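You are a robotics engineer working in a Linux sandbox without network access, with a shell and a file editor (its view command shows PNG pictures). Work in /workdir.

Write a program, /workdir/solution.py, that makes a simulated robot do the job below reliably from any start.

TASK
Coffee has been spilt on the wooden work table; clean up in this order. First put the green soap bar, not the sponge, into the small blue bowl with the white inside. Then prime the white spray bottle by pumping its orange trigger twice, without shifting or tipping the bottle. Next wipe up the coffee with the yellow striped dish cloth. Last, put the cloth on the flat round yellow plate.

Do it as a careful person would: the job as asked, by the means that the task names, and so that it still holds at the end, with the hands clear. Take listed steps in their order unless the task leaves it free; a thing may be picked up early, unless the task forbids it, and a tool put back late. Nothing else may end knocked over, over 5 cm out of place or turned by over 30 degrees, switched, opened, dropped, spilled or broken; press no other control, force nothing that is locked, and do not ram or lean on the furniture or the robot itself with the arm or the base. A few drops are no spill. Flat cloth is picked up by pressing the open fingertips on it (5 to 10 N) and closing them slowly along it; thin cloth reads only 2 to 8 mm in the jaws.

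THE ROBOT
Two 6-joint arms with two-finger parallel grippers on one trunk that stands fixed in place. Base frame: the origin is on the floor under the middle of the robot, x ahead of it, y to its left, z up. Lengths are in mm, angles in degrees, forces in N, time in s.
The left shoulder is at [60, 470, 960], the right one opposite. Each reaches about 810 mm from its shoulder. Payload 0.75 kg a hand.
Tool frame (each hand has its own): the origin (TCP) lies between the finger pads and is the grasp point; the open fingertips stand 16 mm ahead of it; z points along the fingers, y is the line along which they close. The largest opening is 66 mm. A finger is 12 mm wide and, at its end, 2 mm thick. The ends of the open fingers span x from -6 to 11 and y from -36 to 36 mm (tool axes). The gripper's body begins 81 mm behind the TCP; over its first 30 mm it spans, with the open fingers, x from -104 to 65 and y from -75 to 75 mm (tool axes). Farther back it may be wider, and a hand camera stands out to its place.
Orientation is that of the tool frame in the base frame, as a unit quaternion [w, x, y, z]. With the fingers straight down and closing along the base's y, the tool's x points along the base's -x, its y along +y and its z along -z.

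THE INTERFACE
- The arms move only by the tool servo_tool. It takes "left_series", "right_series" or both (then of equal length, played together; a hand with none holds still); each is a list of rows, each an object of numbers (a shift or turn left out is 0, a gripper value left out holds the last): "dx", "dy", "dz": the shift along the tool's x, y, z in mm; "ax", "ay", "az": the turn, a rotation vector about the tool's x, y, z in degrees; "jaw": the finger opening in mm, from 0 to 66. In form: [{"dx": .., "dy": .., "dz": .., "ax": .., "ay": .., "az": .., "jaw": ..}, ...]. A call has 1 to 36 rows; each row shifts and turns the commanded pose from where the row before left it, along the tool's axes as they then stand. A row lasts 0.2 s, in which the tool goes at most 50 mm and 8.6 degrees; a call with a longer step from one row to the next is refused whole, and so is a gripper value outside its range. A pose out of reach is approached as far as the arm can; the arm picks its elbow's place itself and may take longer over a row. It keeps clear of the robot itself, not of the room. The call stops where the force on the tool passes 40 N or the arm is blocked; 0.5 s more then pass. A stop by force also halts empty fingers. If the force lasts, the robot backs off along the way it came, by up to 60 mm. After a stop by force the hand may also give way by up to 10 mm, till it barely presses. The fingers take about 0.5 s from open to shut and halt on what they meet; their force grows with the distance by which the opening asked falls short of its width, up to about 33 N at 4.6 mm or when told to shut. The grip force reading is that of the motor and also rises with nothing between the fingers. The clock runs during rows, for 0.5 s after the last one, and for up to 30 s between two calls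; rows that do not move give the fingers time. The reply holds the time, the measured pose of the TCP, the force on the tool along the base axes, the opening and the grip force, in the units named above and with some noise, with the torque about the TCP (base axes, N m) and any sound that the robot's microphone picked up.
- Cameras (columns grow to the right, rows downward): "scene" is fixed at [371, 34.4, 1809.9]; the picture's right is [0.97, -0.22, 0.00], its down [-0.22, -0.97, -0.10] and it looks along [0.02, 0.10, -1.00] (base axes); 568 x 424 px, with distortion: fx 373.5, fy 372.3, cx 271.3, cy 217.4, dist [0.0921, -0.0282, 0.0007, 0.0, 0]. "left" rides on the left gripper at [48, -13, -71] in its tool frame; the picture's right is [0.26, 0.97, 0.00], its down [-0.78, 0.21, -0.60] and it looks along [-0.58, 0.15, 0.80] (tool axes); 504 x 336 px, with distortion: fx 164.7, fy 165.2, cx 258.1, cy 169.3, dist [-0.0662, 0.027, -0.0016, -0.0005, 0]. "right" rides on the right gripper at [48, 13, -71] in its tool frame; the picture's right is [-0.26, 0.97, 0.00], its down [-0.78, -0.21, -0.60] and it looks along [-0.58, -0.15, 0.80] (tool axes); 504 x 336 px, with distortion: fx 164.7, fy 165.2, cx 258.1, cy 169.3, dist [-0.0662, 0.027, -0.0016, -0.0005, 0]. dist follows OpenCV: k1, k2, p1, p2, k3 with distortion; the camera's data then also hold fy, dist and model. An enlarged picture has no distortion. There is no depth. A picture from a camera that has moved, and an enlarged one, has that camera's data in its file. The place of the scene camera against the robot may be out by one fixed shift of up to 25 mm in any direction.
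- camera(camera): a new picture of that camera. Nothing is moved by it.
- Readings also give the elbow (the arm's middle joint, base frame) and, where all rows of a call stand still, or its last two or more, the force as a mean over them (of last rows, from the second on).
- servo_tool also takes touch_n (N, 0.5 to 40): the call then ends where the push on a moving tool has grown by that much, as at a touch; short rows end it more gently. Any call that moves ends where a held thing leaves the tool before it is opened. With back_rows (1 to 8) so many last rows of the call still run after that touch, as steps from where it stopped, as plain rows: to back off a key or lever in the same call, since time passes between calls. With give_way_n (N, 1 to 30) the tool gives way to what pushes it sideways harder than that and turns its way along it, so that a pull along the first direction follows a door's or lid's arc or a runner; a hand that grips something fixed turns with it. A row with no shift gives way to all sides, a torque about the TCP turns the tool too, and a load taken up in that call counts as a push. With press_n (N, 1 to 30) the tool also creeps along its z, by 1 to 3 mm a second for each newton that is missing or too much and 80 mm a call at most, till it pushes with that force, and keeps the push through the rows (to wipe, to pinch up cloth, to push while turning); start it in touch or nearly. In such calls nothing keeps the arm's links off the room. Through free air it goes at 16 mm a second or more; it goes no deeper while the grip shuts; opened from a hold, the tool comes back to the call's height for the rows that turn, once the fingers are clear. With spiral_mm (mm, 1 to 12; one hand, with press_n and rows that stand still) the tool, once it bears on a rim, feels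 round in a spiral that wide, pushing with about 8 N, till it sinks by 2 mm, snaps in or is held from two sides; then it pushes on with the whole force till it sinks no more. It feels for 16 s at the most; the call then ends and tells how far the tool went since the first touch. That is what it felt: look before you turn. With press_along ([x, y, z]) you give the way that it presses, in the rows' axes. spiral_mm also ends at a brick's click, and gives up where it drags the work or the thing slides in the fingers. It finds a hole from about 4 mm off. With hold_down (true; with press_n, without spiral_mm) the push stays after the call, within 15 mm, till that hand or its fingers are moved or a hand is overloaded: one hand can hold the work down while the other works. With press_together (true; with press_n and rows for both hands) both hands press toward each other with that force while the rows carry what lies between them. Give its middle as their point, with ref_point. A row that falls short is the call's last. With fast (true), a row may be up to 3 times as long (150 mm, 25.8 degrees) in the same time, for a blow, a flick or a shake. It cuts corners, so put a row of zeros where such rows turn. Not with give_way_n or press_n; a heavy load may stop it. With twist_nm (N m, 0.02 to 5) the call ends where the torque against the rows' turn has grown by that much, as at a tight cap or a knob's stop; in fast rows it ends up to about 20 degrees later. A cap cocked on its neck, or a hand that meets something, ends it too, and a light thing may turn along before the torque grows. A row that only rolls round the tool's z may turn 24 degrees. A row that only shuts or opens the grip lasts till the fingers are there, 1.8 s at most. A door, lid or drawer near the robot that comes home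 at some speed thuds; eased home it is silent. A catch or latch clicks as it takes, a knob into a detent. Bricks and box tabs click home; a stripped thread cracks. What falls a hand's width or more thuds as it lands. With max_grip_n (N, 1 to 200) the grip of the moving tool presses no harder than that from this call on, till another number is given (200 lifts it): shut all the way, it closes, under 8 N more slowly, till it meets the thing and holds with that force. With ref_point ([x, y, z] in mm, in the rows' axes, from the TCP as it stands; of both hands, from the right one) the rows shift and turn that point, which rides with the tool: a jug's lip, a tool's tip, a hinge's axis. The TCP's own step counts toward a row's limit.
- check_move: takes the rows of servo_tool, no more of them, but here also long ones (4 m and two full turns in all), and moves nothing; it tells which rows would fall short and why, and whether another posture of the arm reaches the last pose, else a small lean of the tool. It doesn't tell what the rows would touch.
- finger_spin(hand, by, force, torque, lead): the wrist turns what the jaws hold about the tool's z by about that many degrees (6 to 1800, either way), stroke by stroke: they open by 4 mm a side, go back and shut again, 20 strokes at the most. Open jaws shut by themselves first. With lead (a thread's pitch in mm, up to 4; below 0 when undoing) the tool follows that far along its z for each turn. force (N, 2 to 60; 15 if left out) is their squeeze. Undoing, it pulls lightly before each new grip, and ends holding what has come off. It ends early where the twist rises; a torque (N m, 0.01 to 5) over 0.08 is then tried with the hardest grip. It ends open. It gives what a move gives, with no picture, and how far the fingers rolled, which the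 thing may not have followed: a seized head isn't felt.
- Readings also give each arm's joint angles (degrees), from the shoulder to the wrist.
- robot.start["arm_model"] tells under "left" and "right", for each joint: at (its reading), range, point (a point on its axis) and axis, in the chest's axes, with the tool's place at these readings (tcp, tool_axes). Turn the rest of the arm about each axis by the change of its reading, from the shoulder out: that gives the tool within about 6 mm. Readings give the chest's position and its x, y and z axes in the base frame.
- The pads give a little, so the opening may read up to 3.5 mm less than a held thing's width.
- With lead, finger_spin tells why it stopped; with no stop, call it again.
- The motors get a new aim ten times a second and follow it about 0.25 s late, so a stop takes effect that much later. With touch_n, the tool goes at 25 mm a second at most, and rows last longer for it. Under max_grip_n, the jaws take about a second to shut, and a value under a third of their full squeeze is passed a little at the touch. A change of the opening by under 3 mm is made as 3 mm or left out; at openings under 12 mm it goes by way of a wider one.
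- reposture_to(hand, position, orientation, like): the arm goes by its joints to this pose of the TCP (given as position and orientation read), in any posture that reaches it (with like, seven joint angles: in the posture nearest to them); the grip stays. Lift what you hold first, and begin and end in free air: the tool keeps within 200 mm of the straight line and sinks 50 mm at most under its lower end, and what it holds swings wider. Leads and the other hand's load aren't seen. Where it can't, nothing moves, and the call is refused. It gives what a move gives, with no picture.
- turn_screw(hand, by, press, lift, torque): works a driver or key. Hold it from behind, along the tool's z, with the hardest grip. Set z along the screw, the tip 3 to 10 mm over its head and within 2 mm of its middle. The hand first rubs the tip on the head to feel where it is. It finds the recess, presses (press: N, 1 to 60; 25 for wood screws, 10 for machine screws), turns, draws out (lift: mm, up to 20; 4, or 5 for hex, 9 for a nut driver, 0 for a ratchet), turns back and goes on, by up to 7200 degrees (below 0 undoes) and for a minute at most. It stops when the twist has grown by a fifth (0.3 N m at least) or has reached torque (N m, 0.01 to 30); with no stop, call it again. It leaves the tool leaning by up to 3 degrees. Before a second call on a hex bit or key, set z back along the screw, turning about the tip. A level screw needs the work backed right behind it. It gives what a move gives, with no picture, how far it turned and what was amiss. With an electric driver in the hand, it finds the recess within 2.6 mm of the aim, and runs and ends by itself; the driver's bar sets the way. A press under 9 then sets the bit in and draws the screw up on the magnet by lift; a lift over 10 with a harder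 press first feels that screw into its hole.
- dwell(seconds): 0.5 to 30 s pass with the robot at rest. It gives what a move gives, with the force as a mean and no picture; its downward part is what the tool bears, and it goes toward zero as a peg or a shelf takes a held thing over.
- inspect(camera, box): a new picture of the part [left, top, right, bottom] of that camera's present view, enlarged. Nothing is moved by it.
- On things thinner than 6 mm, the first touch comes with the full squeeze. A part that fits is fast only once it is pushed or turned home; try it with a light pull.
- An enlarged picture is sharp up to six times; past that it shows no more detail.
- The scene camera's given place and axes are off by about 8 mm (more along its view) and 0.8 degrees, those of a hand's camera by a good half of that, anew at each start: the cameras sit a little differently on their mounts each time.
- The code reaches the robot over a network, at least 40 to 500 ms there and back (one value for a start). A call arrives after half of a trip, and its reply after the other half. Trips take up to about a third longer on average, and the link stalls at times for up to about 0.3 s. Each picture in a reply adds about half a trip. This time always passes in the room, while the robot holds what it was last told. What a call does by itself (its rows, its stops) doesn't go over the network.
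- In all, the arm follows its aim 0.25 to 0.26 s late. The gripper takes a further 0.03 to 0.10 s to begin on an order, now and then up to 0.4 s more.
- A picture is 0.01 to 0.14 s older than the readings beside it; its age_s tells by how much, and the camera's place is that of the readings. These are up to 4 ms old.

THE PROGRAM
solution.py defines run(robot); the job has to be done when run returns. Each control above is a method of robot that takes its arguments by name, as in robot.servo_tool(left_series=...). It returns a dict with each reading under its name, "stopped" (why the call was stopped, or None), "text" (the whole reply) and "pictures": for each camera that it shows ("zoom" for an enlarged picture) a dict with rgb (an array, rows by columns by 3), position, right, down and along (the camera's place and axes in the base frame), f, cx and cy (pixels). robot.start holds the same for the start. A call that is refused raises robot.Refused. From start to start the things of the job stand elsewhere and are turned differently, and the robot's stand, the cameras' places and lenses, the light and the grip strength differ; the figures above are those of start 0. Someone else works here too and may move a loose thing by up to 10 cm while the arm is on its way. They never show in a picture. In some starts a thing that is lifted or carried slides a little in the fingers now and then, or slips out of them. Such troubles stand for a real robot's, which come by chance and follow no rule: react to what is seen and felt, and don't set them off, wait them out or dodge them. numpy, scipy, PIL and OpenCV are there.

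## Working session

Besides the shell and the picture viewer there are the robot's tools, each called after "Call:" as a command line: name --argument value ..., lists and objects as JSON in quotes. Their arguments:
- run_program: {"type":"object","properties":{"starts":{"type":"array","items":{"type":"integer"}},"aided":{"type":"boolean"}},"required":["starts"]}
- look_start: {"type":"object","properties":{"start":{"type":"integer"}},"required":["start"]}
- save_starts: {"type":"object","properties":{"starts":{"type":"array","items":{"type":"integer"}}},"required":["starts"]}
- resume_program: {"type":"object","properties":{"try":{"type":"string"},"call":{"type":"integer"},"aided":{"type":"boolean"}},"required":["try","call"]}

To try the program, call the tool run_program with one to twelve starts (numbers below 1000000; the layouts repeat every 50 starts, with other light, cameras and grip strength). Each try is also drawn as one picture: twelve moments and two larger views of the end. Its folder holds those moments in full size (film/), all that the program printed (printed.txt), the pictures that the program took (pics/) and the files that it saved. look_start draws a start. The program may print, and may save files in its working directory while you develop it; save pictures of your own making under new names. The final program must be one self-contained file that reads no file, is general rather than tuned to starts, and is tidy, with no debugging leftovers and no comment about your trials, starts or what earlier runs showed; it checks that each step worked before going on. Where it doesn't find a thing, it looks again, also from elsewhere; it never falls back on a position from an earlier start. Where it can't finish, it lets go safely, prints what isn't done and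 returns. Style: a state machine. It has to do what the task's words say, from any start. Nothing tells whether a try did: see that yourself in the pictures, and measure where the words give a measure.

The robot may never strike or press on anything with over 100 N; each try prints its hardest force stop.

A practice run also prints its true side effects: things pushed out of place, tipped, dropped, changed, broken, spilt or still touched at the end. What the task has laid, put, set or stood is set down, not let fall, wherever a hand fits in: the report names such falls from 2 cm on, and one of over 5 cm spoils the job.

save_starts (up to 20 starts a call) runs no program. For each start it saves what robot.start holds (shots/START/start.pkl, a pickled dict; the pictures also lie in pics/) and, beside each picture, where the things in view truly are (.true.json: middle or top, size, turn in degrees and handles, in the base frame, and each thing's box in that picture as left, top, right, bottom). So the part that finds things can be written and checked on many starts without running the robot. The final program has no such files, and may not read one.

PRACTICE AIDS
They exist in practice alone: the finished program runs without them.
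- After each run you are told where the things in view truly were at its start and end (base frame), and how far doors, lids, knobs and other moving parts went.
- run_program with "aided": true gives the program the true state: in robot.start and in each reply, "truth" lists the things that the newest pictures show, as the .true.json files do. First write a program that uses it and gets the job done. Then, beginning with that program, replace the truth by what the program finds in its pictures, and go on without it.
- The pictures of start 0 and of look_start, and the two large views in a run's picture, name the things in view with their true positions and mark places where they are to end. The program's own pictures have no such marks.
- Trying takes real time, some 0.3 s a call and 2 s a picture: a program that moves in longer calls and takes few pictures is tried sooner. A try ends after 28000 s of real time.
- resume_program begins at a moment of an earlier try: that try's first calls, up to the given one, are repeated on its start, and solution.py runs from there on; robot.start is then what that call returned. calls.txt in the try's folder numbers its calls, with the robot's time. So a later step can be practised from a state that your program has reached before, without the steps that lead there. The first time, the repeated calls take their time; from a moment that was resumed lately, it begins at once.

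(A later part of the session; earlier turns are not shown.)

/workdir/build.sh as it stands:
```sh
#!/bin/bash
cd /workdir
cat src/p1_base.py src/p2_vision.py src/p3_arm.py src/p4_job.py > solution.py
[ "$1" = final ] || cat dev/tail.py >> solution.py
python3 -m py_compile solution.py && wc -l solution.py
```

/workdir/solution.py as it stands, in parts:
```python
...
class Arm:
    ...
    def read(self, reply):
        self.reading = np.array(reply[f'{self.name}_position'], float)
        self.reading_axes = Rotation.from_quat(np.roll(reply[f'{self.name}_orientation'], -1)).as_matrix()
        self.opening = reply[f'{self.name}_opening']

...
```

```bash
cd /workdir && cat src/p1_base.py src/p2_vision.py
```

```text
"""Cleans up spilt coffee: soap into the bowl, prime the spray bottle, wipe, cloth onto the plate.

The scene camera's picture of the table is the map in which everything is placed. The hand
cameras find their own place in that map from the wood grain, which corrects the arms' readings.
Lengths are in mm, angles in degrees, forces in N.
"""
import contextlib
import copy
import itertools
from collections import Counter, namedtuple

import cv2
import numpy as np
from scipy.ndimage import map_coordinates
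from scipy.optimize import least_squares
from scipy.spatial.transform import Rotation

UP = np.array([0.0, 0.0, 1.0])

# The table, the part of it that is searched, and the things on it.
TABLE = 860.0
WORK_MIDDLE, WORK_HALF = np.array([550.0, 110.0, TABLE]), np.array([260.0, 470.0])
PLATE_RADIUS, PLATE_RIM, PLATE_FLOOR = 90.0, TABLE + 19, TABLE + 8
BOWL_RADIUS, BOWL_RIM, BOWL_SEAT = 61.0, TABLE + 61, TABLE + 37
SOAP_HEIGHT = 32.0
BOTTLE_RADIUS, BOTTLE_TOP, COLLAR = 36.0, TABLE + 272, TABLE + 209

# The robot.
SHOULDERS = {'left': np.array([60.0, 470.0, 960.0]), 'right': np.array([60.0, -470.0, 960.0])}
WRIST_REACH = 575.0
WRIST_TO_TCP, TCP_TO_TIP = 199.7, 16.4
OPEN = 66.0

# The pictures.
CLIPPED = 251
WOOD_TINT, SHADE_TINT = np.array([1.36, 1.0, 0.61]), np.array([1.025, 1.0, 0.965])  # against white

MOST_TRIES = 12  # of any one step


class Trouble(Exception):
    """A step did not go as planned."""


# ---------------------------------------------------------------- geometry

def unit(vector):
    return np.asarray(vector, float) / np.linalg.norm(vector)


def bearing(degrees):
    return np.array([np.cos(np.radians(degrees)), np.sin(np.radians(degrees)), 0.0])


def azimuth(vector):
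    return np.degrees(np.arctan2(vector[1], vector[0]))


def wrap(degrees, period=360):
    return (degrees + period / 2) % period - period / 2


def spun(degrees):
    return Rotation.from_rotvec(np.radians(degrees)).as_matrix()


def spin_of(axes):
    return np.degrees(Rotation.from_matrix(axes).as_rotvec())


def level(point, z):
    return np.array([point[0], point[1], z])


def apart(a, b):
    """Horizontal distance."""
    return np.linalg.norm(np.asarray(a)[..., :2] - np.asarray(b)[..., :2], axis=-1)


def gap(points, middle, radius, top):
    """How far the nearest of the points stays from an upright cylinder."""
    return np.maximum(apart(points, middle) - radius, points[:, 2] - top).min()


def stance(heading, tilt):
    """Tool axes with level fingertips and the fingers swung from straight down toward a heading."""
    along = bearing(heading) * np.sin(np.radians(tilt)) - UP * np.cos(np.radians(tilt))
    across = bearing(heading + 90)
    return np.column_stack([np.cross(across, along), across, along])


def pose_of(tip, heading, tilt):
    """The place and axes of the tool for a stance with the fingertips at a point."""
    axes = stance(heading, tilt)
    return tip - TCP_TO_TIP * axes[:, 2], axes


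def lattice(*axes):
    return np.stack(np.meshgrid(*axes, indexing='ij'), -1).reshape(-1, len(axes))


def ring(radius, z=0.0, count=36, squash=1.0):
    angles = np.linspace(0, 2 * np.pi, count, endpoint=False)
    return np.c_[radius * np.cos(angles), squash * radius * np.sin(angles), np.full(count, z)]


def rectangle(back, front, half_width, heights):
    """Points along the sides of a rectangle at each height, leaving out the corners."""
    return np.r_[lattice(np.linspace(back + 6, front - 6, 14), [-half_width, half_width], heights),
                 lattice([back, front], np.linspace(-0.6, 0.6, 7) * half_width, heights)]


def ramp(value, zero, one):
    return np.clip((value - zero) / (one - zero), 0, 1).astype(np.float32)


def disc(diameter):
    return cv2.getStructuringElement(cv2.MORPH_ELLIPSE, (int(diameter) | 1,) * 2)


def sample(field, pixels, outside='constant'):
    return map_coordinates(field, [pixels[..., 1], pixels[..., 0]], order=1, mode=outside)


# ---------------------------------------------------------------- pictures

class View:
    """A picture, the place of its camera, and how well each pixel matches the things' colours."""

    def __init__(self, picture, white=None):
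        self.rgb = picture['rgb']
        self.origin = np.array(picture['position'], float)
        self.axes = np.column_stack([picture['right'], picture['down'], picture['along']]).astype(float)
        self.lens = np.array([[picture['f'], 0, picture['cx']],
                              [0, picture.get('fy', picture['f']), picture['cy']], [0, 0, 1.0]])
        self.distortion = np.array(picture.get('dist', np.zeros(5)), float)
        self.white = self.find_white() if white is None else white
        self.colours = self.classify()

    def find_white(self):
        """The colour of the white things; where it is overexposed, their shaded parts and the wood tell it."""
        def bluest(pixels):
            return np.median(pixels[pixels[:, 2] >= np.percentile(pixels[:, 2], 99)], axis=0)

        pixels = Overhead(self, TABLE, WORK_MIDDLE, WORK_HALF, 4.0).of(self.rgb).reshape(-1, 3)
        pixels = pixels[pixels.max(1) > 60]
        if len(pixels) < 200:
            pixels = self.rgb.reshape(-1, 3)
        white = np.median(pixels[pixels[:, 2] >= np.percentile(pixels[:, 2], 98)], axis=0)
        pixels = pixels[pixels.max(1) < CLIPPED]
        brown = pixels[(pixels[:, 0] > 1.6 * pixels[:, 2]) & (pixels[:, 0] > 100)]
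        if len(brown) < 100:
            return white
        tints = [bluest(pixels) / SHADE_TINT, np.median(brown, axis=0) / WOOD_TINT]
        light = np.min([tint * (white / tint).max() for tint in tints], axis=0)
        return np.where(white < CLIPPED, white, light)

    def classify(self):
        red, green, blue = np.moveaxis((self.rgb + 8.0) / (self.white + 8.0), -1, 0)
        green = np.where(self.rgb[..., 1] < CLIPPED, green, np.maximum(green, blue))
        red = np.where(self.rgb[..., 0] < CLIPPED, red, np.maximum(red, green).clip(0.9))
        redder, yellower = np.log(red / green), np.log(green / blue)
        warmth, fading = redder + yellower, 1.2 - np.minimum(green, 1)  # bright colours lose their tint
        bright, pale = ramp(np.minimum(red, green), 0.38, 0.52), ramp(redder, 0.16, 0.07) * ramp(green, 0.48, 0.62)
        yellow = bright * ramp(yellower - 2.5 * redder, 0.2, 0.5) * ramp(redder, 0.45, 0.35)
        return {
            'white': pale * ramp(yellower, 0.2, 0.08) * ramp(warmth, -0.35, -0.15),
            'soap': bright * ramp(redder, 0.2, 0.14) * ramp(redder / fading, 0.38, 0.27)
            * ramp(yellower / fading, 0.38, 0.56) * ramp(yellower / fading, 2.1, 1.6),
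            'yellow': yellow,
            'cloth': np.maximum(yellow, bright * pale * ramp(yellower, 0.08, 0.18)),
            'blue': ramp(blue, 0.25, 0.4) * ramp(warmth, 0.02, -0.33),
            'orange': ramp(red, 0.4, 0.6) * ramp(redder, 0.25, 0.45) * ramp(warmth, 1.05, 1.65),
            'coffee': ramp(red, 0.72, 0.58) * ramp(warmth, 0.8, 1.1),
            'wood': ramp(red, 0.5, 0.65) * ramp(redder, 0.08, 0.16) * ramp(warmth, 1.6, 1.3),
        }

    def placed(self, origin, axes):
        other = copy.copy(self)
        other.origin, other.axes = origin, axes
        return other

    def nudged(self, change):
        return self.placed(self.origin + change[:3], spun(change[3:]) @ self.axes)

    def project(self, points):
        local = (np.asarray(points, float) - self.origin) @ self.axes
        depth = np.maximum(local[..., 2], 1e-3)
        x, y = np.clip(local[..., 0] / depth, -9, 9), np.clip(local[..., 1] / depth, -9, 9)
        k1, k2, p1, p2, k3 = self.distortion
        r2 = np.minimum(x * x + y * y, 4.0)
        gain = 1 + r2 * (k1 + r2 * (k2 + r2 * k3))
        u = x * gain + 2 * p1 * x * y + p2 * (r2 + 2 * x * x)
        v = y * gain + 2 * p2 * x * y + p1 * (r2 + 2 * y * y)
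        return np.stack([u, v], -1) * self.lens.diagonal()[:2] + self.lens[:2, 2]

    def rays(self, pixels):
        flat = cv2.undistortPoints(pixels.reshape(-1, 1, 2).astype(float), self.lens, self.distortion)[:, 0]
        rays = np.c_[flat, np.ones(len(flat))] @ self.axes.T
        return rays / np.linalg.norm(rays, axis=1, keepdims=True)

    def on_table(self, pixels):
        rays = self.rays(pixels)
        return self.origin + rays * ((TABLE - self.origin[2]) / rays[:, 2])[:, None]


class Overhead:
    """A level rectangle of the room as a view shows it, redrawn to scale."""

    def __init__(self, view, z, middle, half, cell=1.0):
        half = np.broadcast_to(half, 2)
        self.corner, self.z, self.cell = middle[:2] - half, z, cell
        rows, columns = (2 * half / cell).astype(int)
        self.points = self.place(np.stack(np.meshgrid(np.arange(columns), np.arange(rows)), -1))
        self.pixels = view.project(self.points).astype(np.float32)

    def place(self, cells):
        xy = self.corner + np.asarray(cells, float)[..., ::-1] * self.cell
        return np.concatenate([xy, np.full(xy.shape[:-1] + (1,), self.z)], -1)

    def of(self, field):
        return cv2.remap(field, self.pixels[..., 0], self.pixels[..., 1], cv2.INTER_LINEAR)

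    def blobs(self, mask, filled, thinnest):
        """The connected parts of a mask, with narrow gaps filled and thin strips left out."""
        mask = cv2.morphologyEx(mask.astype(np.uint8), cv2.MORPH_CLOSE, disc(filled / self.cell))
        mask = cv2.morphologyEx(mask, cv2.MORPH_OPEN, disc(thinnest / self.cell))
        count, labels = cv2.connectedComponents(mask)
        return [labels == label for label in range(1, count)]

    def area(self, blob):
        return blob.sum() * self.cell ** 2

    def around(self, blob, width):
        return (cv2.dilate(blob.astype(np.uint8), disc(2 * width / self.cell)) > 0) & ~blob


class TableMap:
    """The wood grain as the scene camera sees it, to find where a hand camera truly is."""

    def __init__(self, view):
        self.sift = cv2.SIFT_create(contrastThreshold=0.02)
        self.points, self.marks = self.features(view, WORK_MIDDLE, WORK_HALF + 60)

    def features(self, view, middle, half):
        top = Overhead(view, TABLE, middle, half)
        grey = cv2.cvtColor(top.of(view.rgb), cv2.COLOR_RGB2GRAY).astype(np.float32)
        lit = cv2.erode((grey > 35).astype(np.uint8), disc(5))
        tone = np.log(grey + 10) * lit
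        mean = cv2.GaussianBlur(tone, (0, 0), 10) / (cv2.GaussianBlur(lit * 1.0, (0, 0), 10) + 1e-3)
        grain = np.clip(128 + (tone - mean) * lit * 500, 0, 255).astype(np.uint8)
        keys, marks = self.sift.detectAndCompute(grain, lit)
        return top.place(np.reshape([key.pt for key in keys], (-1, 2))), marks

    def locate(self, view):
        """The view with its camera at its true place, or None."""
        change = np.zeros(6)
        for gate in (80, 12):
            guess = view.nudged(change)
            points, marks = self.features(guess, view.origin + 150 * view.axes[:, 2], 300)
            if len(points) < 30:
                return None
            near = np.array([apart(self.points, point) < gate for point in points], np.uint8)
            matches = [pair[0] for pair in cv2.BFMatcher().knnMatch(marks, self.marks, 2, near)
                       if len(pair) == 1 or len(pair) == 2 and pair[0].distance < 0.85 * pair[1].distance]
            if len(matches) < 30:
                return None
            seen, known = points[[m.queryIdx for m in matches]], self.points[[m.trainIdx for m in matches]]
            good = cv2.findHomography(seen[:, :2], known[:, :2], cv2.RANSAC, 2.0, maxIters=5000)[1].ravel() > 0
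            if good.sum() < 25:
                return None
            pixels, known = guess.project(seen[good]), known[good]
            change = least_squares(lambda x: (view.nudged(x).on_table(pixels) - known)[:, :2].ravel(),
                                   change, loss='cauchy', f_scale=0.7).x
        plausible = np.linalg.norm(change[:3]) < 70 and np.linalg.norm(change[3:]) < 12
        return view.nudged(change) if plausible else None


def fit_mount(view):
    """Where a hand camera sits on its gripper, from the outline of the dark, open fingers.

    The view is given and returned in tool axes, with the share of the outline that fits.
    """
    corners = np.array([[14.8, 44.8, -10], [9.6, 33, 16.4], [-0.75, 33, 16.4], [-21.5, 38.3, -45]])
    edges = [(a * [1, side, 1], b * [1, side, 1], share, side) for side in (1, -1)
             for a, b, count in zip(corners, corners[1:], (10, 8, 16)) for share in np.linspace(0.12, 0.88, count)]
    starts, ends, shares, sides = map(np.array, zip(*edges))
    points = starts + (ends - starts) * shares[:, None]

    def outward(guess):
        run = guess.project(points + 0.01 * (ends - starts)) - guess.project(points)
        return np.c_[-run[:, 1], run[:, 0]] * (sides / np.linalg.norm(run, axis=1))[:, None]

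    def miss(change):
        return ((view.nudged(change).project(points) - edge) * normals).sum(1)

    light = view.rgb.max(2).astype(np.float32)
    shifts = lattice(*[np.arange(-15, 15.1, 1.5)] * 3)
    field = cv2.GaussianBlur(np.clip(light, 40, 110), (0, 0), 1.5)
    pixels, normals = view.project(points - shifts[:, None]), outward(view)
    contrast = sample(field, pixels + 3 * normals, 'nearest') - sample(field, pixels - 3 * normals, 'nearest')
    change = np.r_[shifts[contrast.mean(1).argmax()], 0, 0, 0]
    field = cv2.GaussianBlur(light, (0, 0), 0.7)
    for reach in (5, 3, 2.5):
        pixels, normals = view.nudged(change).project(points), outward(view.nudged(change))
        steps = np.arange(-reach, reach + 0.01, 0.25)
        profile = sample(field, pixels[:, None] + normals[:, None] * steps[:, None], 'nearest')
        slope = np.gradient(cv2.GaussianBlur(profile, (7, 1), 1.5), axis=1)
        edge = pixels + normals * steps[slope.argmax(1)][:, None]
        weight = np.clip(slope.max(1) / 5, 0, 1) * (profile[:, 0] < 90)
        change = least_squares(lambda x: np.r_[miss(x) * weight / 0.4, x[:3] / 5, x[3:] / 0.3],
                               change, loss='soft_l1').x
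    return view.nudged(change), np.mean((np.abs(miss(change)) < 1) & (weight > 0.3))


# ---------------------------------------------------------------- finding the things

Thing = namedtuple('Thing', 'place yaw')
Patch = namedtuple('Patch', 'place points depths')


class Shape:
    """A rigid thing as groups of points, each with a colour that counts for it or against it."""

    def __init__(self, *groups):
        self.groups = groups

    def fit(self, view, guess, *stages):
        """Searches grids of (x, y, z, yaw), each given by its reaches and steps; returns the best and its score."""
        best = np.r_[guess.place, guess.yaw]
        for reaches, steps in stages:
            reaches, steps = np.broadcast_arrays(reaches, steps)
            poses = best + lattice(*[np.arange(-(r // s), r // s + 1) * s for r, s in zip(reaches, steps)])
            blur = max(0.5, 0.5 * steps[1] * view.lens[0, 0] / np.linalg.norm(best[:3] - view.origin))
            fields = {colour: cv2.GaussianBlur(view.colours[colour], (0, 0), blur) for colour, _, _ in self.groups}
            scores = np.concatenate([self.score(view, fields, poses[i:i + 1000]) for i in range(0, len(poses), 1000)])
            best = poses[scores.argmax()]
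        return Thing(best[:3], best[3]), scores.max()

    def score(self, view, fields, poses):
        turns = spun(poses[:, 3:] * UP).transpose(0, 2, 1)
        return sum(weight * sample(fields[colour], view.project(points @ turns + poses[:, None, :3])).mean(1)
                   for colour, weight, points in self.groups)


def head_shape(side):
    """Collar, trigger and nozzle, seen along +y or -y; x is toward the nozzle, the origin under the collar."""
    outlines = [(0, [(16.4, 3), (16.4, 18)]), (0, [(-16.4, 18), (-16.4, 3)]),
                (-6, [(38.3, -7), (44.7, -7), (46.4, 14), (39.5, 36)]), (3, [(31, 33), (38.5, 13), (37.5, -5)]),
                (-7, [(48, 44), (58.5, 44), (58.5, 58), (48, 58)])]
    edge = [(16.4 * bearing(angle), -UP) for angle in range(-140, -39, 10)]
    for depth, corners in outlines:
        for a, b in itertools.pairwise(np.insert(np.array(corners, float), 1, depth, axis=1)):
            shares = np.arange(1, np.linalg.norm(b - a), 2.0)
            edge += [(a + share * unit(b - a), np.cross([0, 1, 0], unit(b - a))) for share in shares]
    points, normals = (np.array(part) * [1, side, 1] for part in zip(*edge))
    return Shape(('orange', 1, points - 1.5 * normals), ('orange', -1, points + 1.5 * normals))


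def crown_shape(view, bottle):
    """The outline of the bottle's white head as this view shows it, with the orange nozzle in front."""
    eye, plane = (view.origin - bottle.place) @ spun(bottle.yaw * UP), 260
    mask = np.zeros((300, 300), np.uint8)
    for profile in ([(44, 251), (44, 270), (-20, 266), (-32, 261), (-38, 240), (8, 240)],
                    [(-38, 241), (-41, 230), (-37, 228), (-20, 240)]):
        corners = np.array([(x, y, z) for x, z in profile for y in (-12.5, 12.5)]) - eye
        flat = eye[:2] + corners[:, :2] * (plane - eye[2]) / corners[:, 2:]
        cv2.fillConvexPoly(mask, cv2.convexHull(np.int32(flat[:, ::-1] + 150.5)), 1)
    inside, outside = (np.insert(np.argwhere(band)[::5] - 150.0, 2, plane, axis=1)
                       for band in (mask > cv2.erode(mask, disc(7)), cv2.dilate(mask, disc(7)) > mask))
    return Shape(('white', 1, inside), ('white', -1, outside), ('orange', 0.1, lattice([50, 55], [-3, 3], [262])))


PLATE = Shape(('yellow', 0.6, np.r_[ring(79.5, -2), ring(85.5, -0.5)]), ('white', 0.4, ring(66, -6)),
              ('yellow', -0.3, np.r_[ring(73, -4), ring(92)]), ('white', -0.4, ring(98)))
BOWL = Shape(('blue', 0.7, ring(59.4, count=60)), ('blue', -0.4, np.r_[ring(52), ring(67)]),
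             ('white', 0.3, ring(51)), ('white', -0.3, ring(68)))
BOTTLE = Shape(('white', 0.4, np.r_[ring(45, 60, 8, 0.5), ring(46, 110, 12, 0.5), ring(22, 155, 6, 0.6)]),
               ('white', 0.3, lattice([-26, -10, 10, 28, 43], [-9, 9], [250, 266])),
               ('orange', 0.3, lattice([51, 56], [-3, 3], [258, 264])),
               ('white', -0.4, np.r_[ring(70, 0, 16, 0.65), lattice([-52, 56], [-10, 10], [264])]))
SOAP = Shape(*[('soap', -0.5 * np.sign(out), rectangle(-39.5 - out, 39.5 + out, 27.3 + out, [-2, -28]))
               for out in (-4, -1.3, 1.3, 4)])


def find_round(shape, z, view, last=None, half=None):
    """Searches the table, or only so far round the last place; there a partly hidden thing counts too."""
    near, half = (last.place, (half, half)) if half else (WORK_MIDDLE, WORK_HALF)
    thing, score = shape.fit(view, Thing(level(near, z), 0), ((*half, 0, 0), 5), ((6, 6, 0, 0), 1))
    if last and (score < 0.3 or apart(thing.place, last.place) > 25):
        unmoved, score_there = shape.fit(view, last, ((10, 10, 0, 0), 1))
        if score_there + 0.15 > max(score, 0.3):
            return unmoved
    return thing if score > 0.3 else None


def find_plate(view, last=None, half=None):
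    return find_round(PLATE, PLATE_RIM, view, last, half)


def find_bowl(view, last=None, half=None):
    return find_round(BOWL, BOWL_RIM, view, last, half)


def find_bottle(view):
    stages = ((*WORK_HALF, 0, 0), 10), ((12, 12, 0, 12), (3, 3, 1, 6))
    fits = [BOTTLE.fit(view, Thing(WORK_MIDDLE, yaw), *stages) for yaw in range(10, 360, 20)]
    bottle, score = max(fits, key=lambda fit: fit[1])
    if score < 0.65:
        return None
    for stage in ((36, 36, 0, 30), (3, 3, 1, 6)), ((4, 4, 0, 8), (1, 1, 1, 2)), ((1, 1, 0, 2), (0.5, 0.5, 1, 0.5)):
        bottle = crown_shape(view, bottle).fit(view, bottle, stage)[0]
    return bottle


def find_head(view, guess, side, tolerance):
    """The underside of the bottle's collar, seen from one side."""
    head, score = head_shape(side).fit(view, guess, ((36, 36, 24, 0), 3), ((5, 5, 4, 0), 1), ((2, 2, 2, 0), 0.5))
    if score < 0.47 or np.linalg.norm(head.place - guess.place) > tolerance:
        raise Trouble('the head of the bottle is not where it was')
    return head


def find_soap(view, z, last=None, half=None):
    """The middle of the soap's top, taken to lie at the height z, and the heading of its long side."""
    top = Overhead(view, z, *((last.place, half) if half else (WORK_MIDDLE, WORK_HALF)))
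    yellow = top.of(view.colours['yellow'])
    guesses = [Thing(level(last.place, z), last.yaw)] if half else []
    for blob in top.blobs(top.of(view.colours['soap']) > 0.5, 1, 21):
        middle, (length, width), angle = cv2.minAreaRect(top.points[blob][:, :2].astype(np.float32))
        if length < width:
            length, width, angle = width, length, angle + 90
        if 45 < length < 125 and 26 < width < 85 and yellow[blob].std() < 0.22:
            guesses.append(Thing(level(middle, z), angle))
    soap, score = max((SOAP.fit(view, guess, ((14, 14, 0, 8), (2, 2, 1, 4)), ((2, 2, 0, 3), (0.5, 0.5, 1, 1)))
                       for guess in guesses), key=lambda fit: fit[1], default=(None, 0))
    return soap if score > 0.15 else None


def as_patch(top, blob):
    depths = cv2.distanceTransform(blob.astype(np.uint8), cv2.DIST_L2, 3) * top.cell
    return Patch(top.points[blob].mean(0), top.points[blob], depths[blob])


def find_cloth(view):
    """The points that the cloth covers, each with its distance from the cloth's edge."""
    top = Overhead(view, TABLE + 8, WORK_MIDDLE, WORK_HALF, 2.0)
    yellow = top.of(view.colours['yellow']) > 0.5
    smooth = cv2.GaussianBlur(top.of(view.colours['cloth']), (0, 0), 2.5)  # bridges the dark folds
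    lobes = sum(top.blobs(smooth > 0.48, 5, 30), np.zeros_like(yellow))
    blobs = [blob for blob in top.blobs(lobes, 20, 1)
             if top.area(blob) > 3800 and top.area(blob & yellow) > 0.15 * top.area(blob)]
    return as_patch(top, max(blobs, key=top.area)) if blobs else None


def find_spill(view):
    """The thickest dark brown blot that has wood all round it."""
    top = Overhead(view, TABLE, WORK_MIDDLE, WORK_HALF, 2.0)
    wood = top.of(view.colours['wood'])
    blots = [(as_patch(top, blob), wood[top.around(blob, 20)].mean())
             for blob in top.blobs(top.of(view.colours['coffee']) > 0.5, 5, 9)
             if 1200 < top.area(blob) < 25000 and blob[1:-1, 1:-1].sum() == blob.sum()]
    blots = [(patch.depths.max() * share, patch) for patch, share in blots if share > 0.6]
    return max(blots, key=lambda blot: blot[0])[1] if blots else None


def find_remains(view, spill):
    """The points of the spill that are still clearly darker than the wood round them."""
    top = Overhead(view, TABLE, spill.place, 90)
    green = top.of(view.rgb[..., 1])
    dark = cv2.morphologyEx((green < 0.7 * np.percentile(green, 60)).astype(np.uint8), cv2.MORPH_OPEN, disc(5))
    return spill.points[sample(dark, (spill.points[:, :2] - top.corner)[:, ::-1]) > 0]


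def find_peak(view, near):
    """The top of the hanging cloth, taken to be as far from the camera as the expected point."""
    mask = view.colours['cloth'] > 0.5
    labels = cv2.connectedComponents(cv2.morphologyEx(mask.astype(np.uint8), cv2.MORPH_OPEN, disc(3)))[1]
    if labels.any():
        rays, labels = view.rays(np.argwhere(labels)[:, ::-1]), labels[labels > 0]
        close = np.linalg.norm(np.cross(rays, near - view.origin), axis=1) < 55
        if close.sum() > 100:
            rays = rays[close & (labels == np.bincount(labels[close]).argmax())]
            sight = unit(rays[np.argsort(rays[:, 2])[-8:]].mean(0))
            return view.origin + sight * (sight @ (near - view.origin))
    raise Trouble('the top of the cloth is not to be seen')


def cloth_has_moved(before, now, cloth):
    """Whether two views of one camera show much wood turned to cloth."""
    top = Overhead(now, TABLE, cloth.place, 220, 2.0)
    covered = top.of(before.colours['wood'] * (now.colours['yellow'] - before.colours['cloth'])) > 0.4
    return sum(map(top.area, top.blobs(covered, 15, 11))) > 1200
```

```bash
cd /workdir && cat src/p3_arm.py src/p4_job.py
```

```text
# ---------------------------------------------------------------- the arms

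def row(shift=(0, 0, 0), turn=(0, 0, 0), **jaw):
    return dict(zip(('dx', 'dy', 'dz', 'ax', 'ay', 'az'), map(float, (*shift, *turn))), **jaw)


def box(x, y, z):
    return lattice(*[np.linspace(low, high, int((high - low) / 25) + 2) for low, high in (x, y, z)])


# Points that fill the open hand, in tool axes: fingers, rail, camera, housing, wrist.
HAND = np.r_[box((-6, 11), (-36, 36), (0, 16)), box((-25, 25), (-55, 55), (-81, -35)),
             box((-30, 35), (-75, 75), (-111, -81)), box((30, 65), (-30, 30), (-111, -70)),
             box((-104, -30), (-28, 28), (-150, -81)), box((-40, 40), (-40, 40), (-240, -111))]


class Arm:
    """One arm, worked in the map's frame: its readings are corrected by what its camera sees."""

    def __init__(self, robot, name):
        self.robot, self.name, self.shoulder = robot, name, SHOULDERS[name]
        self.shift, self.twist = np.zeros(3), np.eye(3)
        self.read(robot.start)
        self.aim, self.aim_axes = self.reading, self.reading_axes
        camera = View(robot.start['pictures'][name])
        self.mount = self.axes.T @ (camera.origin - self.place), self.axes.T @ camera.axes
        self.mount_fit = 0.6
        self.rest = None  # where what the hand holds can be set down

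    @property
    def place(self):
        return self.reading + self.shift

    @property
    def axes(self):
        return self.reading_axes @ self.twist

    def read(self, reply):
        self.reading = np.array(reply[f'{self.name}_position'], float)
        self.reading_axes = Rotation.from_quat(np.roll(reply[f'{self.name}_orientation'], -1)).as_matrix()
        self.opening = reply[f'{self.name}_opening']

    def heading_to(self, place):
        return azimuth(place - self.shoulder)

    def spare_reach(self, place, axes):
        wrist = place - self.shift - WRIST_TO_TCP * axes[:, 2]
        return WRIST_REACH - np.linalg.norm(wrist - self.shoulder)

    def view(self):
        view = View(self.robot.camera(camera=self.name)['pictures'][self.name])
        if self.mount_fit < 0.9 and self.opening > OPEN - 1.5:
            fitted, share = fit_mount(view.placed(*self.mount))
            if share > self.mount_fit:
                self.mount, self.mount_fit = (fitted.origin, fitted.axes), share
        return view.placed(self.place + self.axes @ self.mount[0], self.axes @ self.mount[1])

    def look(self, table):
        """A view from the hand's camera; where the map shows its true place, the correction is renewed."""
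        view = self.view()
        located = table.locate(view)
        if located:
            axes = located.axes @ self.mount[1].T
            self.shift = located.origin - axes @ self.mount[0] - self.reading
            self.twist = self.reading_axes.T @ axes
        return located or view

    def play(self, rows, **options):
        """Runs rows and keeps track of the commanded pose, which a stop or the end of the reach sets anew."""
        for first in range(0, len(rows), 36):
            series = rows[first:first + 36]
            reply = self.robot.servo_tool(**{f'{self.name}_series': series}, **options)
            self.read(reply)
            for step in series:
                self.aim = self.aim + self.aim_axes @ [step['dx'], step['dy'], step['dz']]
                self.aim_axes = self.aim_axes @ spun([step['ax'], step['ay'], step['az']])
            far_off = np.linalg.norm(self.reading - self.aim) > 45
            if reply['stopped'] or far_off or 'out of reach' in reply['text']:
                self.aim, self.aim_axes = self.reading, self.reading_axes
            if reply['stopped'] or far_off:
                raise Trouble(reply['stopped'] or f'the {self.name} hand fell short of its goal')
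        return reply

    def command(self, aim, aim_axes, step):
        shift, turn = aim - self.aim, spin_of(self.aim_axes.T @ aim_axes)
        count = int(max(np.linalg.norm(shift) / step, np.linalg.norm(turn) / min(7, step / 2.5))) + 1
        self.play([row((self.aim_axes @ spun(turn * i / count)).T @ shift / count, turn / count)
                   for i in range(count)] + [row()])

    def move(self, place, axes, step=30):
        """Commands a pose, along a straight line; friction leaves the hand some millimetres off it."""
        self.command(place - self.shift, axes @ self.twist.T, step)

    def move_by(self, shift, step=15):
        self.command(self.aim + shift, self.aim_axes, step)

    def trim(self, place, axes):
        """Adds what is still missing to the command; exact while the hand keeps going one way."""
        self.command(self.aim + place - self.place, axes @ self.axes.T @ self.aim_axes, 20)

    def touch_down(self, press, lowest):
        """Lowers the hand until its command lies so much farther below it than in free air."""
        free = max(10, self.reading[2] - self.aim[2])
        while self.place[2] > lowest:
            height = self.reading[2]
            self.move_by(-3 * UP)
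            lag = self.reading[2] - self.aim[2]
            if height - self.reading[2] > 2:
                free = lag
            if lag - free > press:
                return
        raise Trouble('nothing was felt under the hand')

    def set_jaw(self, *openings):
        self.play([row(jaw=float(opening)) for opening in openings] + [row()] * 3)


# ---------------------------------------------------------------- the job

class Job:
    """The state machine: each state does one step, checks it and returns the next state."""

    STEPS = {'soap': 'putting the soap into the bowl', 'bottle': 'pumping the trigger twice',
             'spill': 'wiping up the coffee', 'cloth': 'putting the cloth on the plate'}

    def __init__(self, robot):
        self.robot = robot
        self.left, self.right = Arm(robot, 'left'), Arm(robot, 'right')
        self.table = self.overview = self.surveyed = self.holder = None
        self.things, self.done = {}, set()
        self.pumps, self.empty_pinches, self.round_neck = 0, 0, False

    # Looking

    def scene(self):
        return View(self.robot.camera(camera='scene')['pictures']['scene'], self.overview and self.overview.white)

    def close_up(self, place, half):
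        pixels = self.overview.project(place + ring(half * 1.2))
        corners = np.clip([pixels.min(0), pixels.max(0)], 0, self.overview.rgb.shape[1::-1])
        reply = self.robot.inspect(camera='scene', box=corners.astype(int).ravel().tolist())
        return View(reply['pictures']['zoom'], self.overview.white)

    def other_views(self, names):
        """Further views for as long as more are wanted: of the things' last places, from above, from the hands."""
        for name in names:
            if name in self.things:
                yield self.close_up(self.things[name].place, 200)
        yield self.scene()
        for arm, y in ((self.left, 400), (self.left, 170), (self.right, -120)):
            lookout = np.array([310.0, y, TABLE + 230])
            self.travel(arm, lookout, stance(arm.heading_to(level(WORK_MIDDLE + [0, y - 110, 0], 0)), 10))
            view = arm.look(self.table)
            self.park(arm)
            yield view

    def find(self, name, view):
        if name == 'soap':
            z, bowl = PLATE_FLOOR + SOAP_HEIGHT, self.things.get('bowl')
            return bowl and find_soap(view, z, bowl, 70) or find_soap(view, z)
        if name in ('plate', 'bowl'):
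            return {'plate': find_plate, 'bowl': find_bowl}[name](view, self.things.get(name))
        return {'bottle': find_bottle, 'cloth': find_cloth, 'spill': find_spill}[name](view)

    def missing(self, names, view):
        """Notes the things that this view shows and returns the names of the others."""
        others = []
        for name in names:
            thing = self.find(name, view)
            if thing:
                self.things[name] = thing
            else:
                others.append(name)
        return others

    def support(self, place):
        """The height of what a thing at this place lies on."""
        if apart(place, self.things['bowl'].place) < BOWL_RADIUS - 15:
            return BOWL_SEAT
        return PLATE_FLOOR if apart(place, self.things['plate'].place) < PLATE_RADIUS - 10 else TABLE

    # Planning and travelling

    def margin(self, arm, place, axes):
        """By how much a pose is out of reach or too near the bottle or the bowl; zero if it is good."""
        points, gaps = place + HAND @ axes.T, []
        if 'bottle' in self.things:
            bottle = self.things['bottle']
            gaps += [gap(points, bottle.place + ahead * bearing(bottle.yaw), BOTTLE_RADIUS, BOTTLE_TOP)
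                     for ahead in (-20, 3, 26)]
        if 'bowl' in self.things:
            gaps.append(gap(points, self.things['bowl'].place, BOWL_RADIUS, BOWL_RIM))
        if 'soap' in self.done:
            gaps.append(gap(points, self.things['bowl'].place, BOWL_RADIUS - 10, BOWL_RIM + 28))
        return min(0, arm.spare_reach(place, axes), min(gaps, default=np.inf) - 10)

    def choose(self, arm, poses):
        """The first good one of these poses, else the nearest to being good."""
        place, axes = max(poses, key=lambda pose: self.margin(arm, *pose))
        if self.margin(arm, place, axes) < -12:
            raise Trouble(f'the {arm.name} hand cannot get there')
        return place, axes

    def travel(self, arm, place, axes, step=30):
        """Goes straight if that way is clear, else by a bend toward the robot."""
        start, turn = arm.place, spin_of(arm.axes.T @ axes)

        def way(bend, share):
            point = start + share * (place - start) - [bend * (1 - abs(2 * share - 1)), 0, 0]
            return point, arm.axes @ spun(share * turn)

        bend = max((0, 40, 80, 130, 190), key=lambda bend: min(
            self.margin(arm, *way(bend, share)) for share in np.linspace(0.15, 0.85, 11)))
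        if bend:
            arm.move(*way(bend, 0.5), step)
        arm.move(place, axes, step)

    def park(self, arm):
        place = np.array([170, arm.shoulder[1] / 2, TABLE + 160])
        if apart(arm.place, place) < 30:
            return
        if arm.place[2] < place[2] - 40:
            arm.move_by((place[2] - 20 - arm.place[2]) * (UP - 0.5 * level(arm.axes[:, 2], 0)), 25)
        axes = stance(arm.heading_to(place), 0)
        if arm.axes[2, 0] > 0.5:
            self.roll_over(arm, level(arm.place - 30 * arm.axes[:, 2], TABLE + 240), arm.axes[:, 2])
        self.travel(arm, place, axes)

    def roll_over(self, arm, place, along):
        """Halfway between a hand that points down and a level one with its camera on top."""
        way = 1 if wrap(azimuth(along) - arm.heading_to(place)) > 0 else -1
        self.travel(arm, place, stance(azimuth(along), 90) @ spun(90 * way * UP))

    def lay_down(self, arm, place, axes):
        """Lowers what the hand holds from a little above this pose until it rests, lets go and withdraws."""
        for height in (40, 28, 18):
            arm.trim(place + height * UP, axes)
        arm.touch_down(4.5, place[2] - 30)
        arm.set_jaw(OPEN)
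        arm.rest = None
        arm.move_by(-80 * axes[:, 2] + 25 * UP)

    # States

    def begin(self):
        for arm in (self.left, self.right):
            self.park(arm)
            arm.set_jaw(OPEN)
        self.overview = self.scene()
        self.table = TableMap(self.overview)
        return self.survey

    def survey(self):
        """Finds the things with both hands out of the way, and picks the first step that is still to do."""
        if self.table is None:
            return self.begin
        for arm in (self.left, self.right):
            self.park(arm)
        self.surveyed = self.scene()
        names = ['plate', 'bowl', 'bottle', 'cloth', 'soap'] + ['spill'] * ('spill' not in self.things)
        names = self.missing(names, self.surveyed)
        views = self.other_views(names)
        while names:
            view = next(views, None)
            if view is None:
                raise Trouble('not to be seen: ' + ', '.join(names))
            names = self.missing(names, view)
        self.done -= {'soap', 'cloth'}
        if self.support(self.things['soap'].place) != BOWL_SEAT:
            return self.take_soap
        self.done.add('soap')
        if 'bottle' not in self.done:
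            return self.prime
        on_plate = np.mean(apart(self.things['cloth'].points, self.things['plate'].place) < PLATE_RADIUS)
        if 'spill' not in self.done or on_plate < 0.7:
            return self.take_cloth
        self.done.add('cloth')
        return None

    def soap_grip(self):
        """Across the soap's narrow side, leaning as little as the reach to it and to the bowl allows."""
        arm, soap, bowl = self.left, self.things['soap'], self.things['bowl']
        radial = arm.heading_to(soap.place) - 30
        heading = radial + wrap(soap.yaw - radial, 180)
        above_bowl = level(bowl.place, BOWL_RIM + 55)
        tilts = [tilt for tilt in (15, 22, 29, 36)
                 if arm.spare_reach(above_bowl, stance(arm.heading_to(above_bowl), tilt)) > 20] or [43]
        tip = level(soap.place + 10 * bearing(heading), self.support(soap.place) + 12)
        return self.choose(arm, [pose_of(tip, heading + flip, tilt) for flip in (0, 180) for tilt in tilts])

    def take_soap(self):
        arm = self.left
        place, axes = self.soap_grip()
        self.travel(arm, place - 115 * axes[:, 2], axes)
        for back in (75, 50, 32, 20):
            before = self.things['soap']
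            soap = find_soap(arm.look(self.table), self.support(before.place) + SOAP_HEIGHT, before, 160)
            if not soap:
                raise Trouble('the soap is no longer there')
            self.things['soap'] = soap
            if apart(soap.place, before.place) > 25:
                arm.move_by(-back / 2 * axes[:, 2] + 20 * UP)
                return self.take_soap
            place, axes = self.soap_grip()
            arm.trim(place - back * axes[:, 2], axes)
        for back in (10, 0):
            arm.trim(place - back * axes[:, 2], axes)
        arm.set_jaw(0)
        arm.rest = place, axes
        arm.move_by(55 * UP)
        if not 25 < arm.opening < 62:
            raise Trouble('the soap is not in the fingers')
        return self.put_soap

    def put_soap(self):
        arm = self.left
        taken_place, taken_axes = arm.rest
        tilt = np.degrees(np.arccos(-taken_axes[2, 2]))
        grip_height = taken_place[2] - self.support(taken_place)
        bowl = self.things['bowl']
        above = level(bowl.place, BOWL_RIM + 30 + grip_height)
        above, axes = self.choose(arm, [(above, stance(arm.heading_to(above) + swing, tilt + more))
                                        for more in (0, 7, 14) for swing in (-15, 0, -30, 15, -45, 30, -60, 45)])
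        if arm.place[2] < above[2]:
            arm.move(level(arm.place, above[2] + 8), arm.axes, 15)
        self.travel(arm, above + 5 * UP, axes, 20)
        view = arm.look(self.table)
        seen = find_bowl(view, bowl, 120)
        if not seen:
            raise Trouble('the bowl is no longer there')
        self.things['bowl'] = seen
        if apart(seen.place, bowl.place) > 25:
            return self.put_soap
        soap = find_soap(view, arm.place[2] - grip_height + SOAP_HEIGHT, Thing(arm.place, azimuth(axes[:, 2])), 80)
        hold = arm.place - soap.place if soap else np.zeros(3)
        self.lay_down(arm, level(seen.place + hold, BOWL_SEAT + grip_height), axes)
        return self.survey

    def prime(self):
        """Pinches the trigger against the collar from the side, so that no force is left to push the bottle."""
        arm, bottle = self.left, self.things['bottle']
        side = 1 if bearing(bottle.yaw + 90) @ (bottle.place - level([0, 300], TABLE)) > 0 else -1
        head, square = Thing(level(bottle.place, COLLAR), bottle.yaw), bottle.yaw + 90 * side

        def goal(back):
            return head.place + 15 * forward - 6 * UP - back * axes[:, 2]

        for swing in range(0, 21, 3):
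            heading = square + swing * np.sign(wrap(arm.heading_to(bottle.place) - square))
            axes, forward = stance(heading, 75) @ spun(180 * UP), bearing(heading - 90 * side)
            if arm.spare_reach(goal(5), axes) > -10:
                break
        self.roll_over(arm, goal(185), axes[:, 2])
        arm.move(goal(150), axes)
        head = find_head(arm.look(self.table), head, side, 26)
        arm.move(goal(95), axes)
        for backs in ((68, 52), (43, 36), (29, 23, 16, 10, 5)):
            from_hand = (head.place - arm.place) @ arm.axes
            view = arm.look(self.table)
            head = find_head(view, Thing(arm.place + arm.axes @ from_hand, head.yaw), side, 16)
            self.round_neck = backs[0] < 30
            for back in backs:
                if (goal(back) - arm.place) @ axes[:, 2] > 2:
                    arm.trim(goal(back), axes)
        if np.any(np.abs((arm.place - goal(5)) @ axes) > (7, 3, 8)):
            raise Trouble('the fingers are not round the trigger')
        while self.pumps < 2:
            self.pump(arm, side)
        self.done.add('bottle')
        self.back_out(arm)
        return self.survey

    def pump(self, arm, side):
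        """One stroke; the wrist swings and rolls along so that the bottle stays upright where it is."""
        def follow(jaw, swing, roll=0, rise=0):
            return row((rise, -side * swing, 0), (np.degrees(side * swing / WRIST_TO_TCP), 0, side * roll), jaw=jaw)

        reply = arm.play([follow(60, 1.2), follow(55, 2.7, 1.2), follow(50, 2.7, 2.6, 0.5), follow(45, 1, 1.2, 0.5),
                          follow(37.5, 0), row(), row()])
        pumped = 'click' in str(reply.get('heard')) or 40 < arm.opening < 48
        self.pumps += pumped
        arm.play([follow(48, 0), follow(52, 0), follow(56, -1), follow(60, -2.7, -1.2), follow(OPEN, -2.7, -1.2),
                  follow(OPEN, -1.2, -2.6, 1), row(), row()])
        if not pumped:
            raise Trouble('the trigger did not go all the way')

    def back_out(self, arm):
        """Dips the fingers under the trigger's tip, gets the neck midway between them and withdraws."""
        place, axes = arm.place, arm.axes
        along, forward = bearing(azimuth(axes[:, 2])), bearing(self.things['bottle'].yaw)
        for dip, aft, back in ((9, 0, 0), (16, 0, 0), (21, 9, 0), (21, 13, 12)):
            arm.trim(place - dip * UP - aft * forward - back * along, spun(dip / 2 * np.cross(UP, along)) @ axes)
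        arm.move_by(-45 * along + 10 * UP, 8)
        self.round_neck = False
        arm.move_by(-90 * along + 30 * UP, 25)

    def cloth_grips(self, arm):
        """Poses for pinching the cloth: the middle of its widest part first, then spots farther out."""
        cloth = self.things['cloth']
        inner = cloth.points[cloth.depths > min(40, 0.7 * cloth.depths.max())]
        outer = cloth.points[cloth.depths > 12]
        outer = outer[apart(outer, cloth.place).argsort()][::len(outer) // 25 + 1]
        radial = arm.heading_to(cloth.place)
        return [pose_of(level(spot, self.support(spot) + 4), heading, tilt)
                for spot in (inner[apart(inner, cloth.place).argmin()], *outer) for tilt in (25, 32, 39)
                for heading in (0, radial, radial - 30, radial + 30, radial - 60)]

    def take_cloth(self):
        arms = (self.left, self.right) if 'spill' in self.done else (self.right, self.left)
        arm = max(arms, key=lambda arm: max(self.margin(arm, *pose) for pose in self.cloth_grips(arm)))
        place, axes = self.choose(arm, self.cloth_grips(arm))
        self.travel(arm, place - 115 * axes[:, 2], axes)
        for back in (65, 40, 28):
            arm.look(self.table)
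            arm.trim(place - back * axes[:, 2], axes)
        if cloth_has_moved(self.surveyed, self.scene(), self.things['cloth']):
            return self.survey
        arm.look(self.table)
        arm.trim(place + 14 * UP, axes)
        arm.touch_down(min(12 + 3 * self.empty_pinches, 20), place[2] - 25)
        with contextlib.suppress(Trouble):  # a fold that gives way between the fingers ends the call
            arm.set_jaw(*np.linspace(62, 0, 16))
        arm.set_jaw(0)
        if arm.opening < 1:
            self.empty_pinches += 1
            raise Trouble('the cloth is not in the fingers')
        self.holder, arm.rest = arm, (arm.place, axes)
        return self.carry_cloth if 'spill' in self.done else self.wipe

    def slide(self, arm, spot, heading):
        """Slides the cloth along the table to a spot, or as near to it as the hand can get."""
        rest_place, rest_axes = arm.rest
        tip = level(spot, (rest_place + TCP_TO_TIP * rest_axes[:, 2])[2] - 8)
        arm.move(*self.choose(arm, [pose_of(tip - short * bearing(heading), heading, tilt)
                                    for short in range(0, 160, 8) for tilt in (30, 35, 40, 45)]), 10)
        if arm.opening < 1:
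            raise Trouble('the cloth has slipped out')

    def wipe(self):
        """Rubs to and fro in three lanes, draws the cloth aside and looks at what is left."""
        arm, spill = self.holder, self.things['spill']
        way = np.array([0, -np.sign(arm.shoulder[1]), 0])
        middle = spill.place
        for _ in range(3):
            for lane, end in itertools.product((0, -28, 28), (-55, 40, -55)):
                spot = middle + [lane, 0, 0] + end * way
                self.slide(arm, spot, arm.heading_to(spot))
            self.slide(arm, spill.place - 160 * way, 0)
            remains = find_remains(self.close_up(spill.place, 110), spill)
            if len(remains) < 0.01 * len(spill.points):
                break
            middle = remains.mean(0)
        if len(remains) > 0.08 * len(spill.points):
            raise Trouble('coffee is left on the table')
        self.done.add('spill')
        return self.carry_cloth

    def carry_cloth(self):
        arm = self.holder
        arm.move_by(-70 * arm.axes[:, 2] + 90 * UP)
        if arm.opening < 1:
            raise Trouble('the cloth has slipped out')
        return self.put_cloth if arm is self.left else self.hand_over

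    def hand_over(self):
        """The right hand holds the cloth up, and the left one takes the peak that stands out of those fingers."""
        giver, taker, axes = self.right, self.left, stance(-90, 65)
        tip_to_peak, peak_to_grip = 18 * bearing(70) + 23 * UP, axes @ [11, 4, -13]

        def margin(tip):
            grip = tip + tip_to_peak + peak_to_grip
            return min(self.margin(giver, *pose_of(tip, 70, 45)),
                       *(self.margin(taker, grip - back * axes[:, 2], axes) for back in (0, 50, 100)))

        xs = self.things['spill'].place[0] - np.arange(55, 130, 8)
        self.travel(giver, *pose_of(max(lattice(xs, [-20, 0, -40], [TABLE + 185]), key=margin), 70, 45), 20)
        expected = giver.place + TCP_TO_TIP * giver.axes[:, 2] + tip_to_peak
        self.travel(taker, expected + peak_to_grip - 105 * axes[:, 2], stance(-90, 45))
        taker.look(self.table)
        taker.move(expected + peak_to_grip - 75 * axes[:, 2], axes)
        for back in (45, 22, 9):
            grip = find_peak(taker.view(), expected) + peak_to_grip
            taker.trim(grip - back * axes[:, 2], axes)
        for _ in range(5):
            taker.trim(grip, axes)
            taker.set_jaw(0)
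            width = taker.opening
            if 1 < width < 7:
                giver.set_jaw(OPEN)
                if giver.opening > OPEN - 10:
                    break
                giver.set_jaw(0)
            taker.set_jaw(OPEN)
            grip = grip + axes @ ([4, 0, 8] if width <= 1 else [0, 0, -8])
        else:
            raise Trouble('the cloth did not get into the left hand')
        self.holder, taker.rest, giver.rest = taker, self.plate_pose(), None
        taker.move_by(-60 * axes[:, 2])
        self.park(giver)
        if taker.opening < 1:
            raise Trouble('the cloth has slipped out')
        return self.put_cloth

    def plate_pose(self):
        radial = self.left.heading_to(self.things['plate'].place)
        tip = level(self.things['plate'].place + 7 * bearing(radial), PLATE_FLOOR + 10)
        return self.choose(self.left, [pose_of(tip, radial + swing, tilt)
                                       for tilt in (25, 35, 45) for swing in (-40, -20, -60, 0, 20)])

    def put_cloth(self):
        arm = self.left
        place, axes = self.plate_pose()
        self.travel(arm, level(place, TABLE + 215), axes, 20)
        arm.look(self.table)
        before = self.things['plate']
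        plate = find_plate(self.scene(), before, 120)
        if plate and apart(plate.place, before.place) > 15:
            self.things['plate'] = plate
            return self.put_cloth
        arm.move(place + 55 * UP, axes, 10)
        self.lay_down(arm, place, axes)
        return self.survey

    def recover(self):
        """Frees the empty hands and sets down what is still held."""
        for arm in (self.left, self.right):
            if arm.rest is None or arm.opening < 1:
                arm.rest = None
                arm.set_jaw(OPEN)
                if arm is self.left and self.round_neck:
                    self.back_out(arm)
                elif arm.axes[2, 0] > 0.5:
                    arm.move_by(-60 * level(arm.axes[:, 2], 0))
                self.park(arm)
        for arm in (self.left, self.right):
            if arm.rest:
                place, axes = arm.rest
                if apart(arm.place, place) > 30:
                    self.travel(arm, level(place, max(arm.place[2], place[2] + 45)), axes, 20)
                self.lay_down(arm, place, axes)
        return self.survey

    def give_up(self):
        """Sets down what is held and gets the hands out of the way, as far as that can be done."""
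        for _ in range(3):
            with contextlib.suppress(Trouble, self.robot.Refused):
                self.recover()
                return


def run(robot):
    job = Job(robot)
    state, tries = job.begin, Counter()
    while state:
        tries[state] += 1
        if tries[state] > MOST_TRIES * (3 if state == job.survey else 1):
            job.give_up()
            break
        try:
            state = state()
        except (Trouble, robot.Refused) as trouble:
            print(f'{state.__name__}: {trouble}')
            state = job.recover
    undone = [text for step, text in Job.STEPS.items() if step not in job.done]
    print('Not done: ' + '; '.join(undone) if undone else 'All done.')
```

```bash
cd /workdir && cp -r src src_bak_final1 && ./build.sh final && python3 -m pyflakes solution.py 2>/dev/null; grep -n "truth\|open(\|pickle\|print(" solution.py; tail -5 solution.py; python3 - <<'E'
import ast,re
s=open('/workdir/solution.py').read()
t=ast.parse(s)
names=set()
for n in ast.walk(t):
    if isinstance(n,(ast.FunctionDef,ast.ClassDef)): names.add(n.name)
for n in t.body:
    if isinstance(n,ast.Assign):
        for x in ast.walk(n.targets[0]):
            if isinstance(x,ast.Name): names.add(x.id)
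print([n for n in names if len(re.findall(r'\b'+n+r'\b',s))<2])
E
```

```text
1059 solution.py
1056:            print(f'{state.__name__}: {trouble}')
1059:    print('Not done: ' + '; '.join(undone) if undone else 'All done.')
        except (Trouble, robot.Refused) as trouble:
            print(f'{state.__name__}: {trouble}')
            state = job.recover
    undone = [text for step, text in Job.STEPS.items() if step not in job.done]
    print('Not done: ' + '; '.join(undone) if undone else 'All done.')
[]
```

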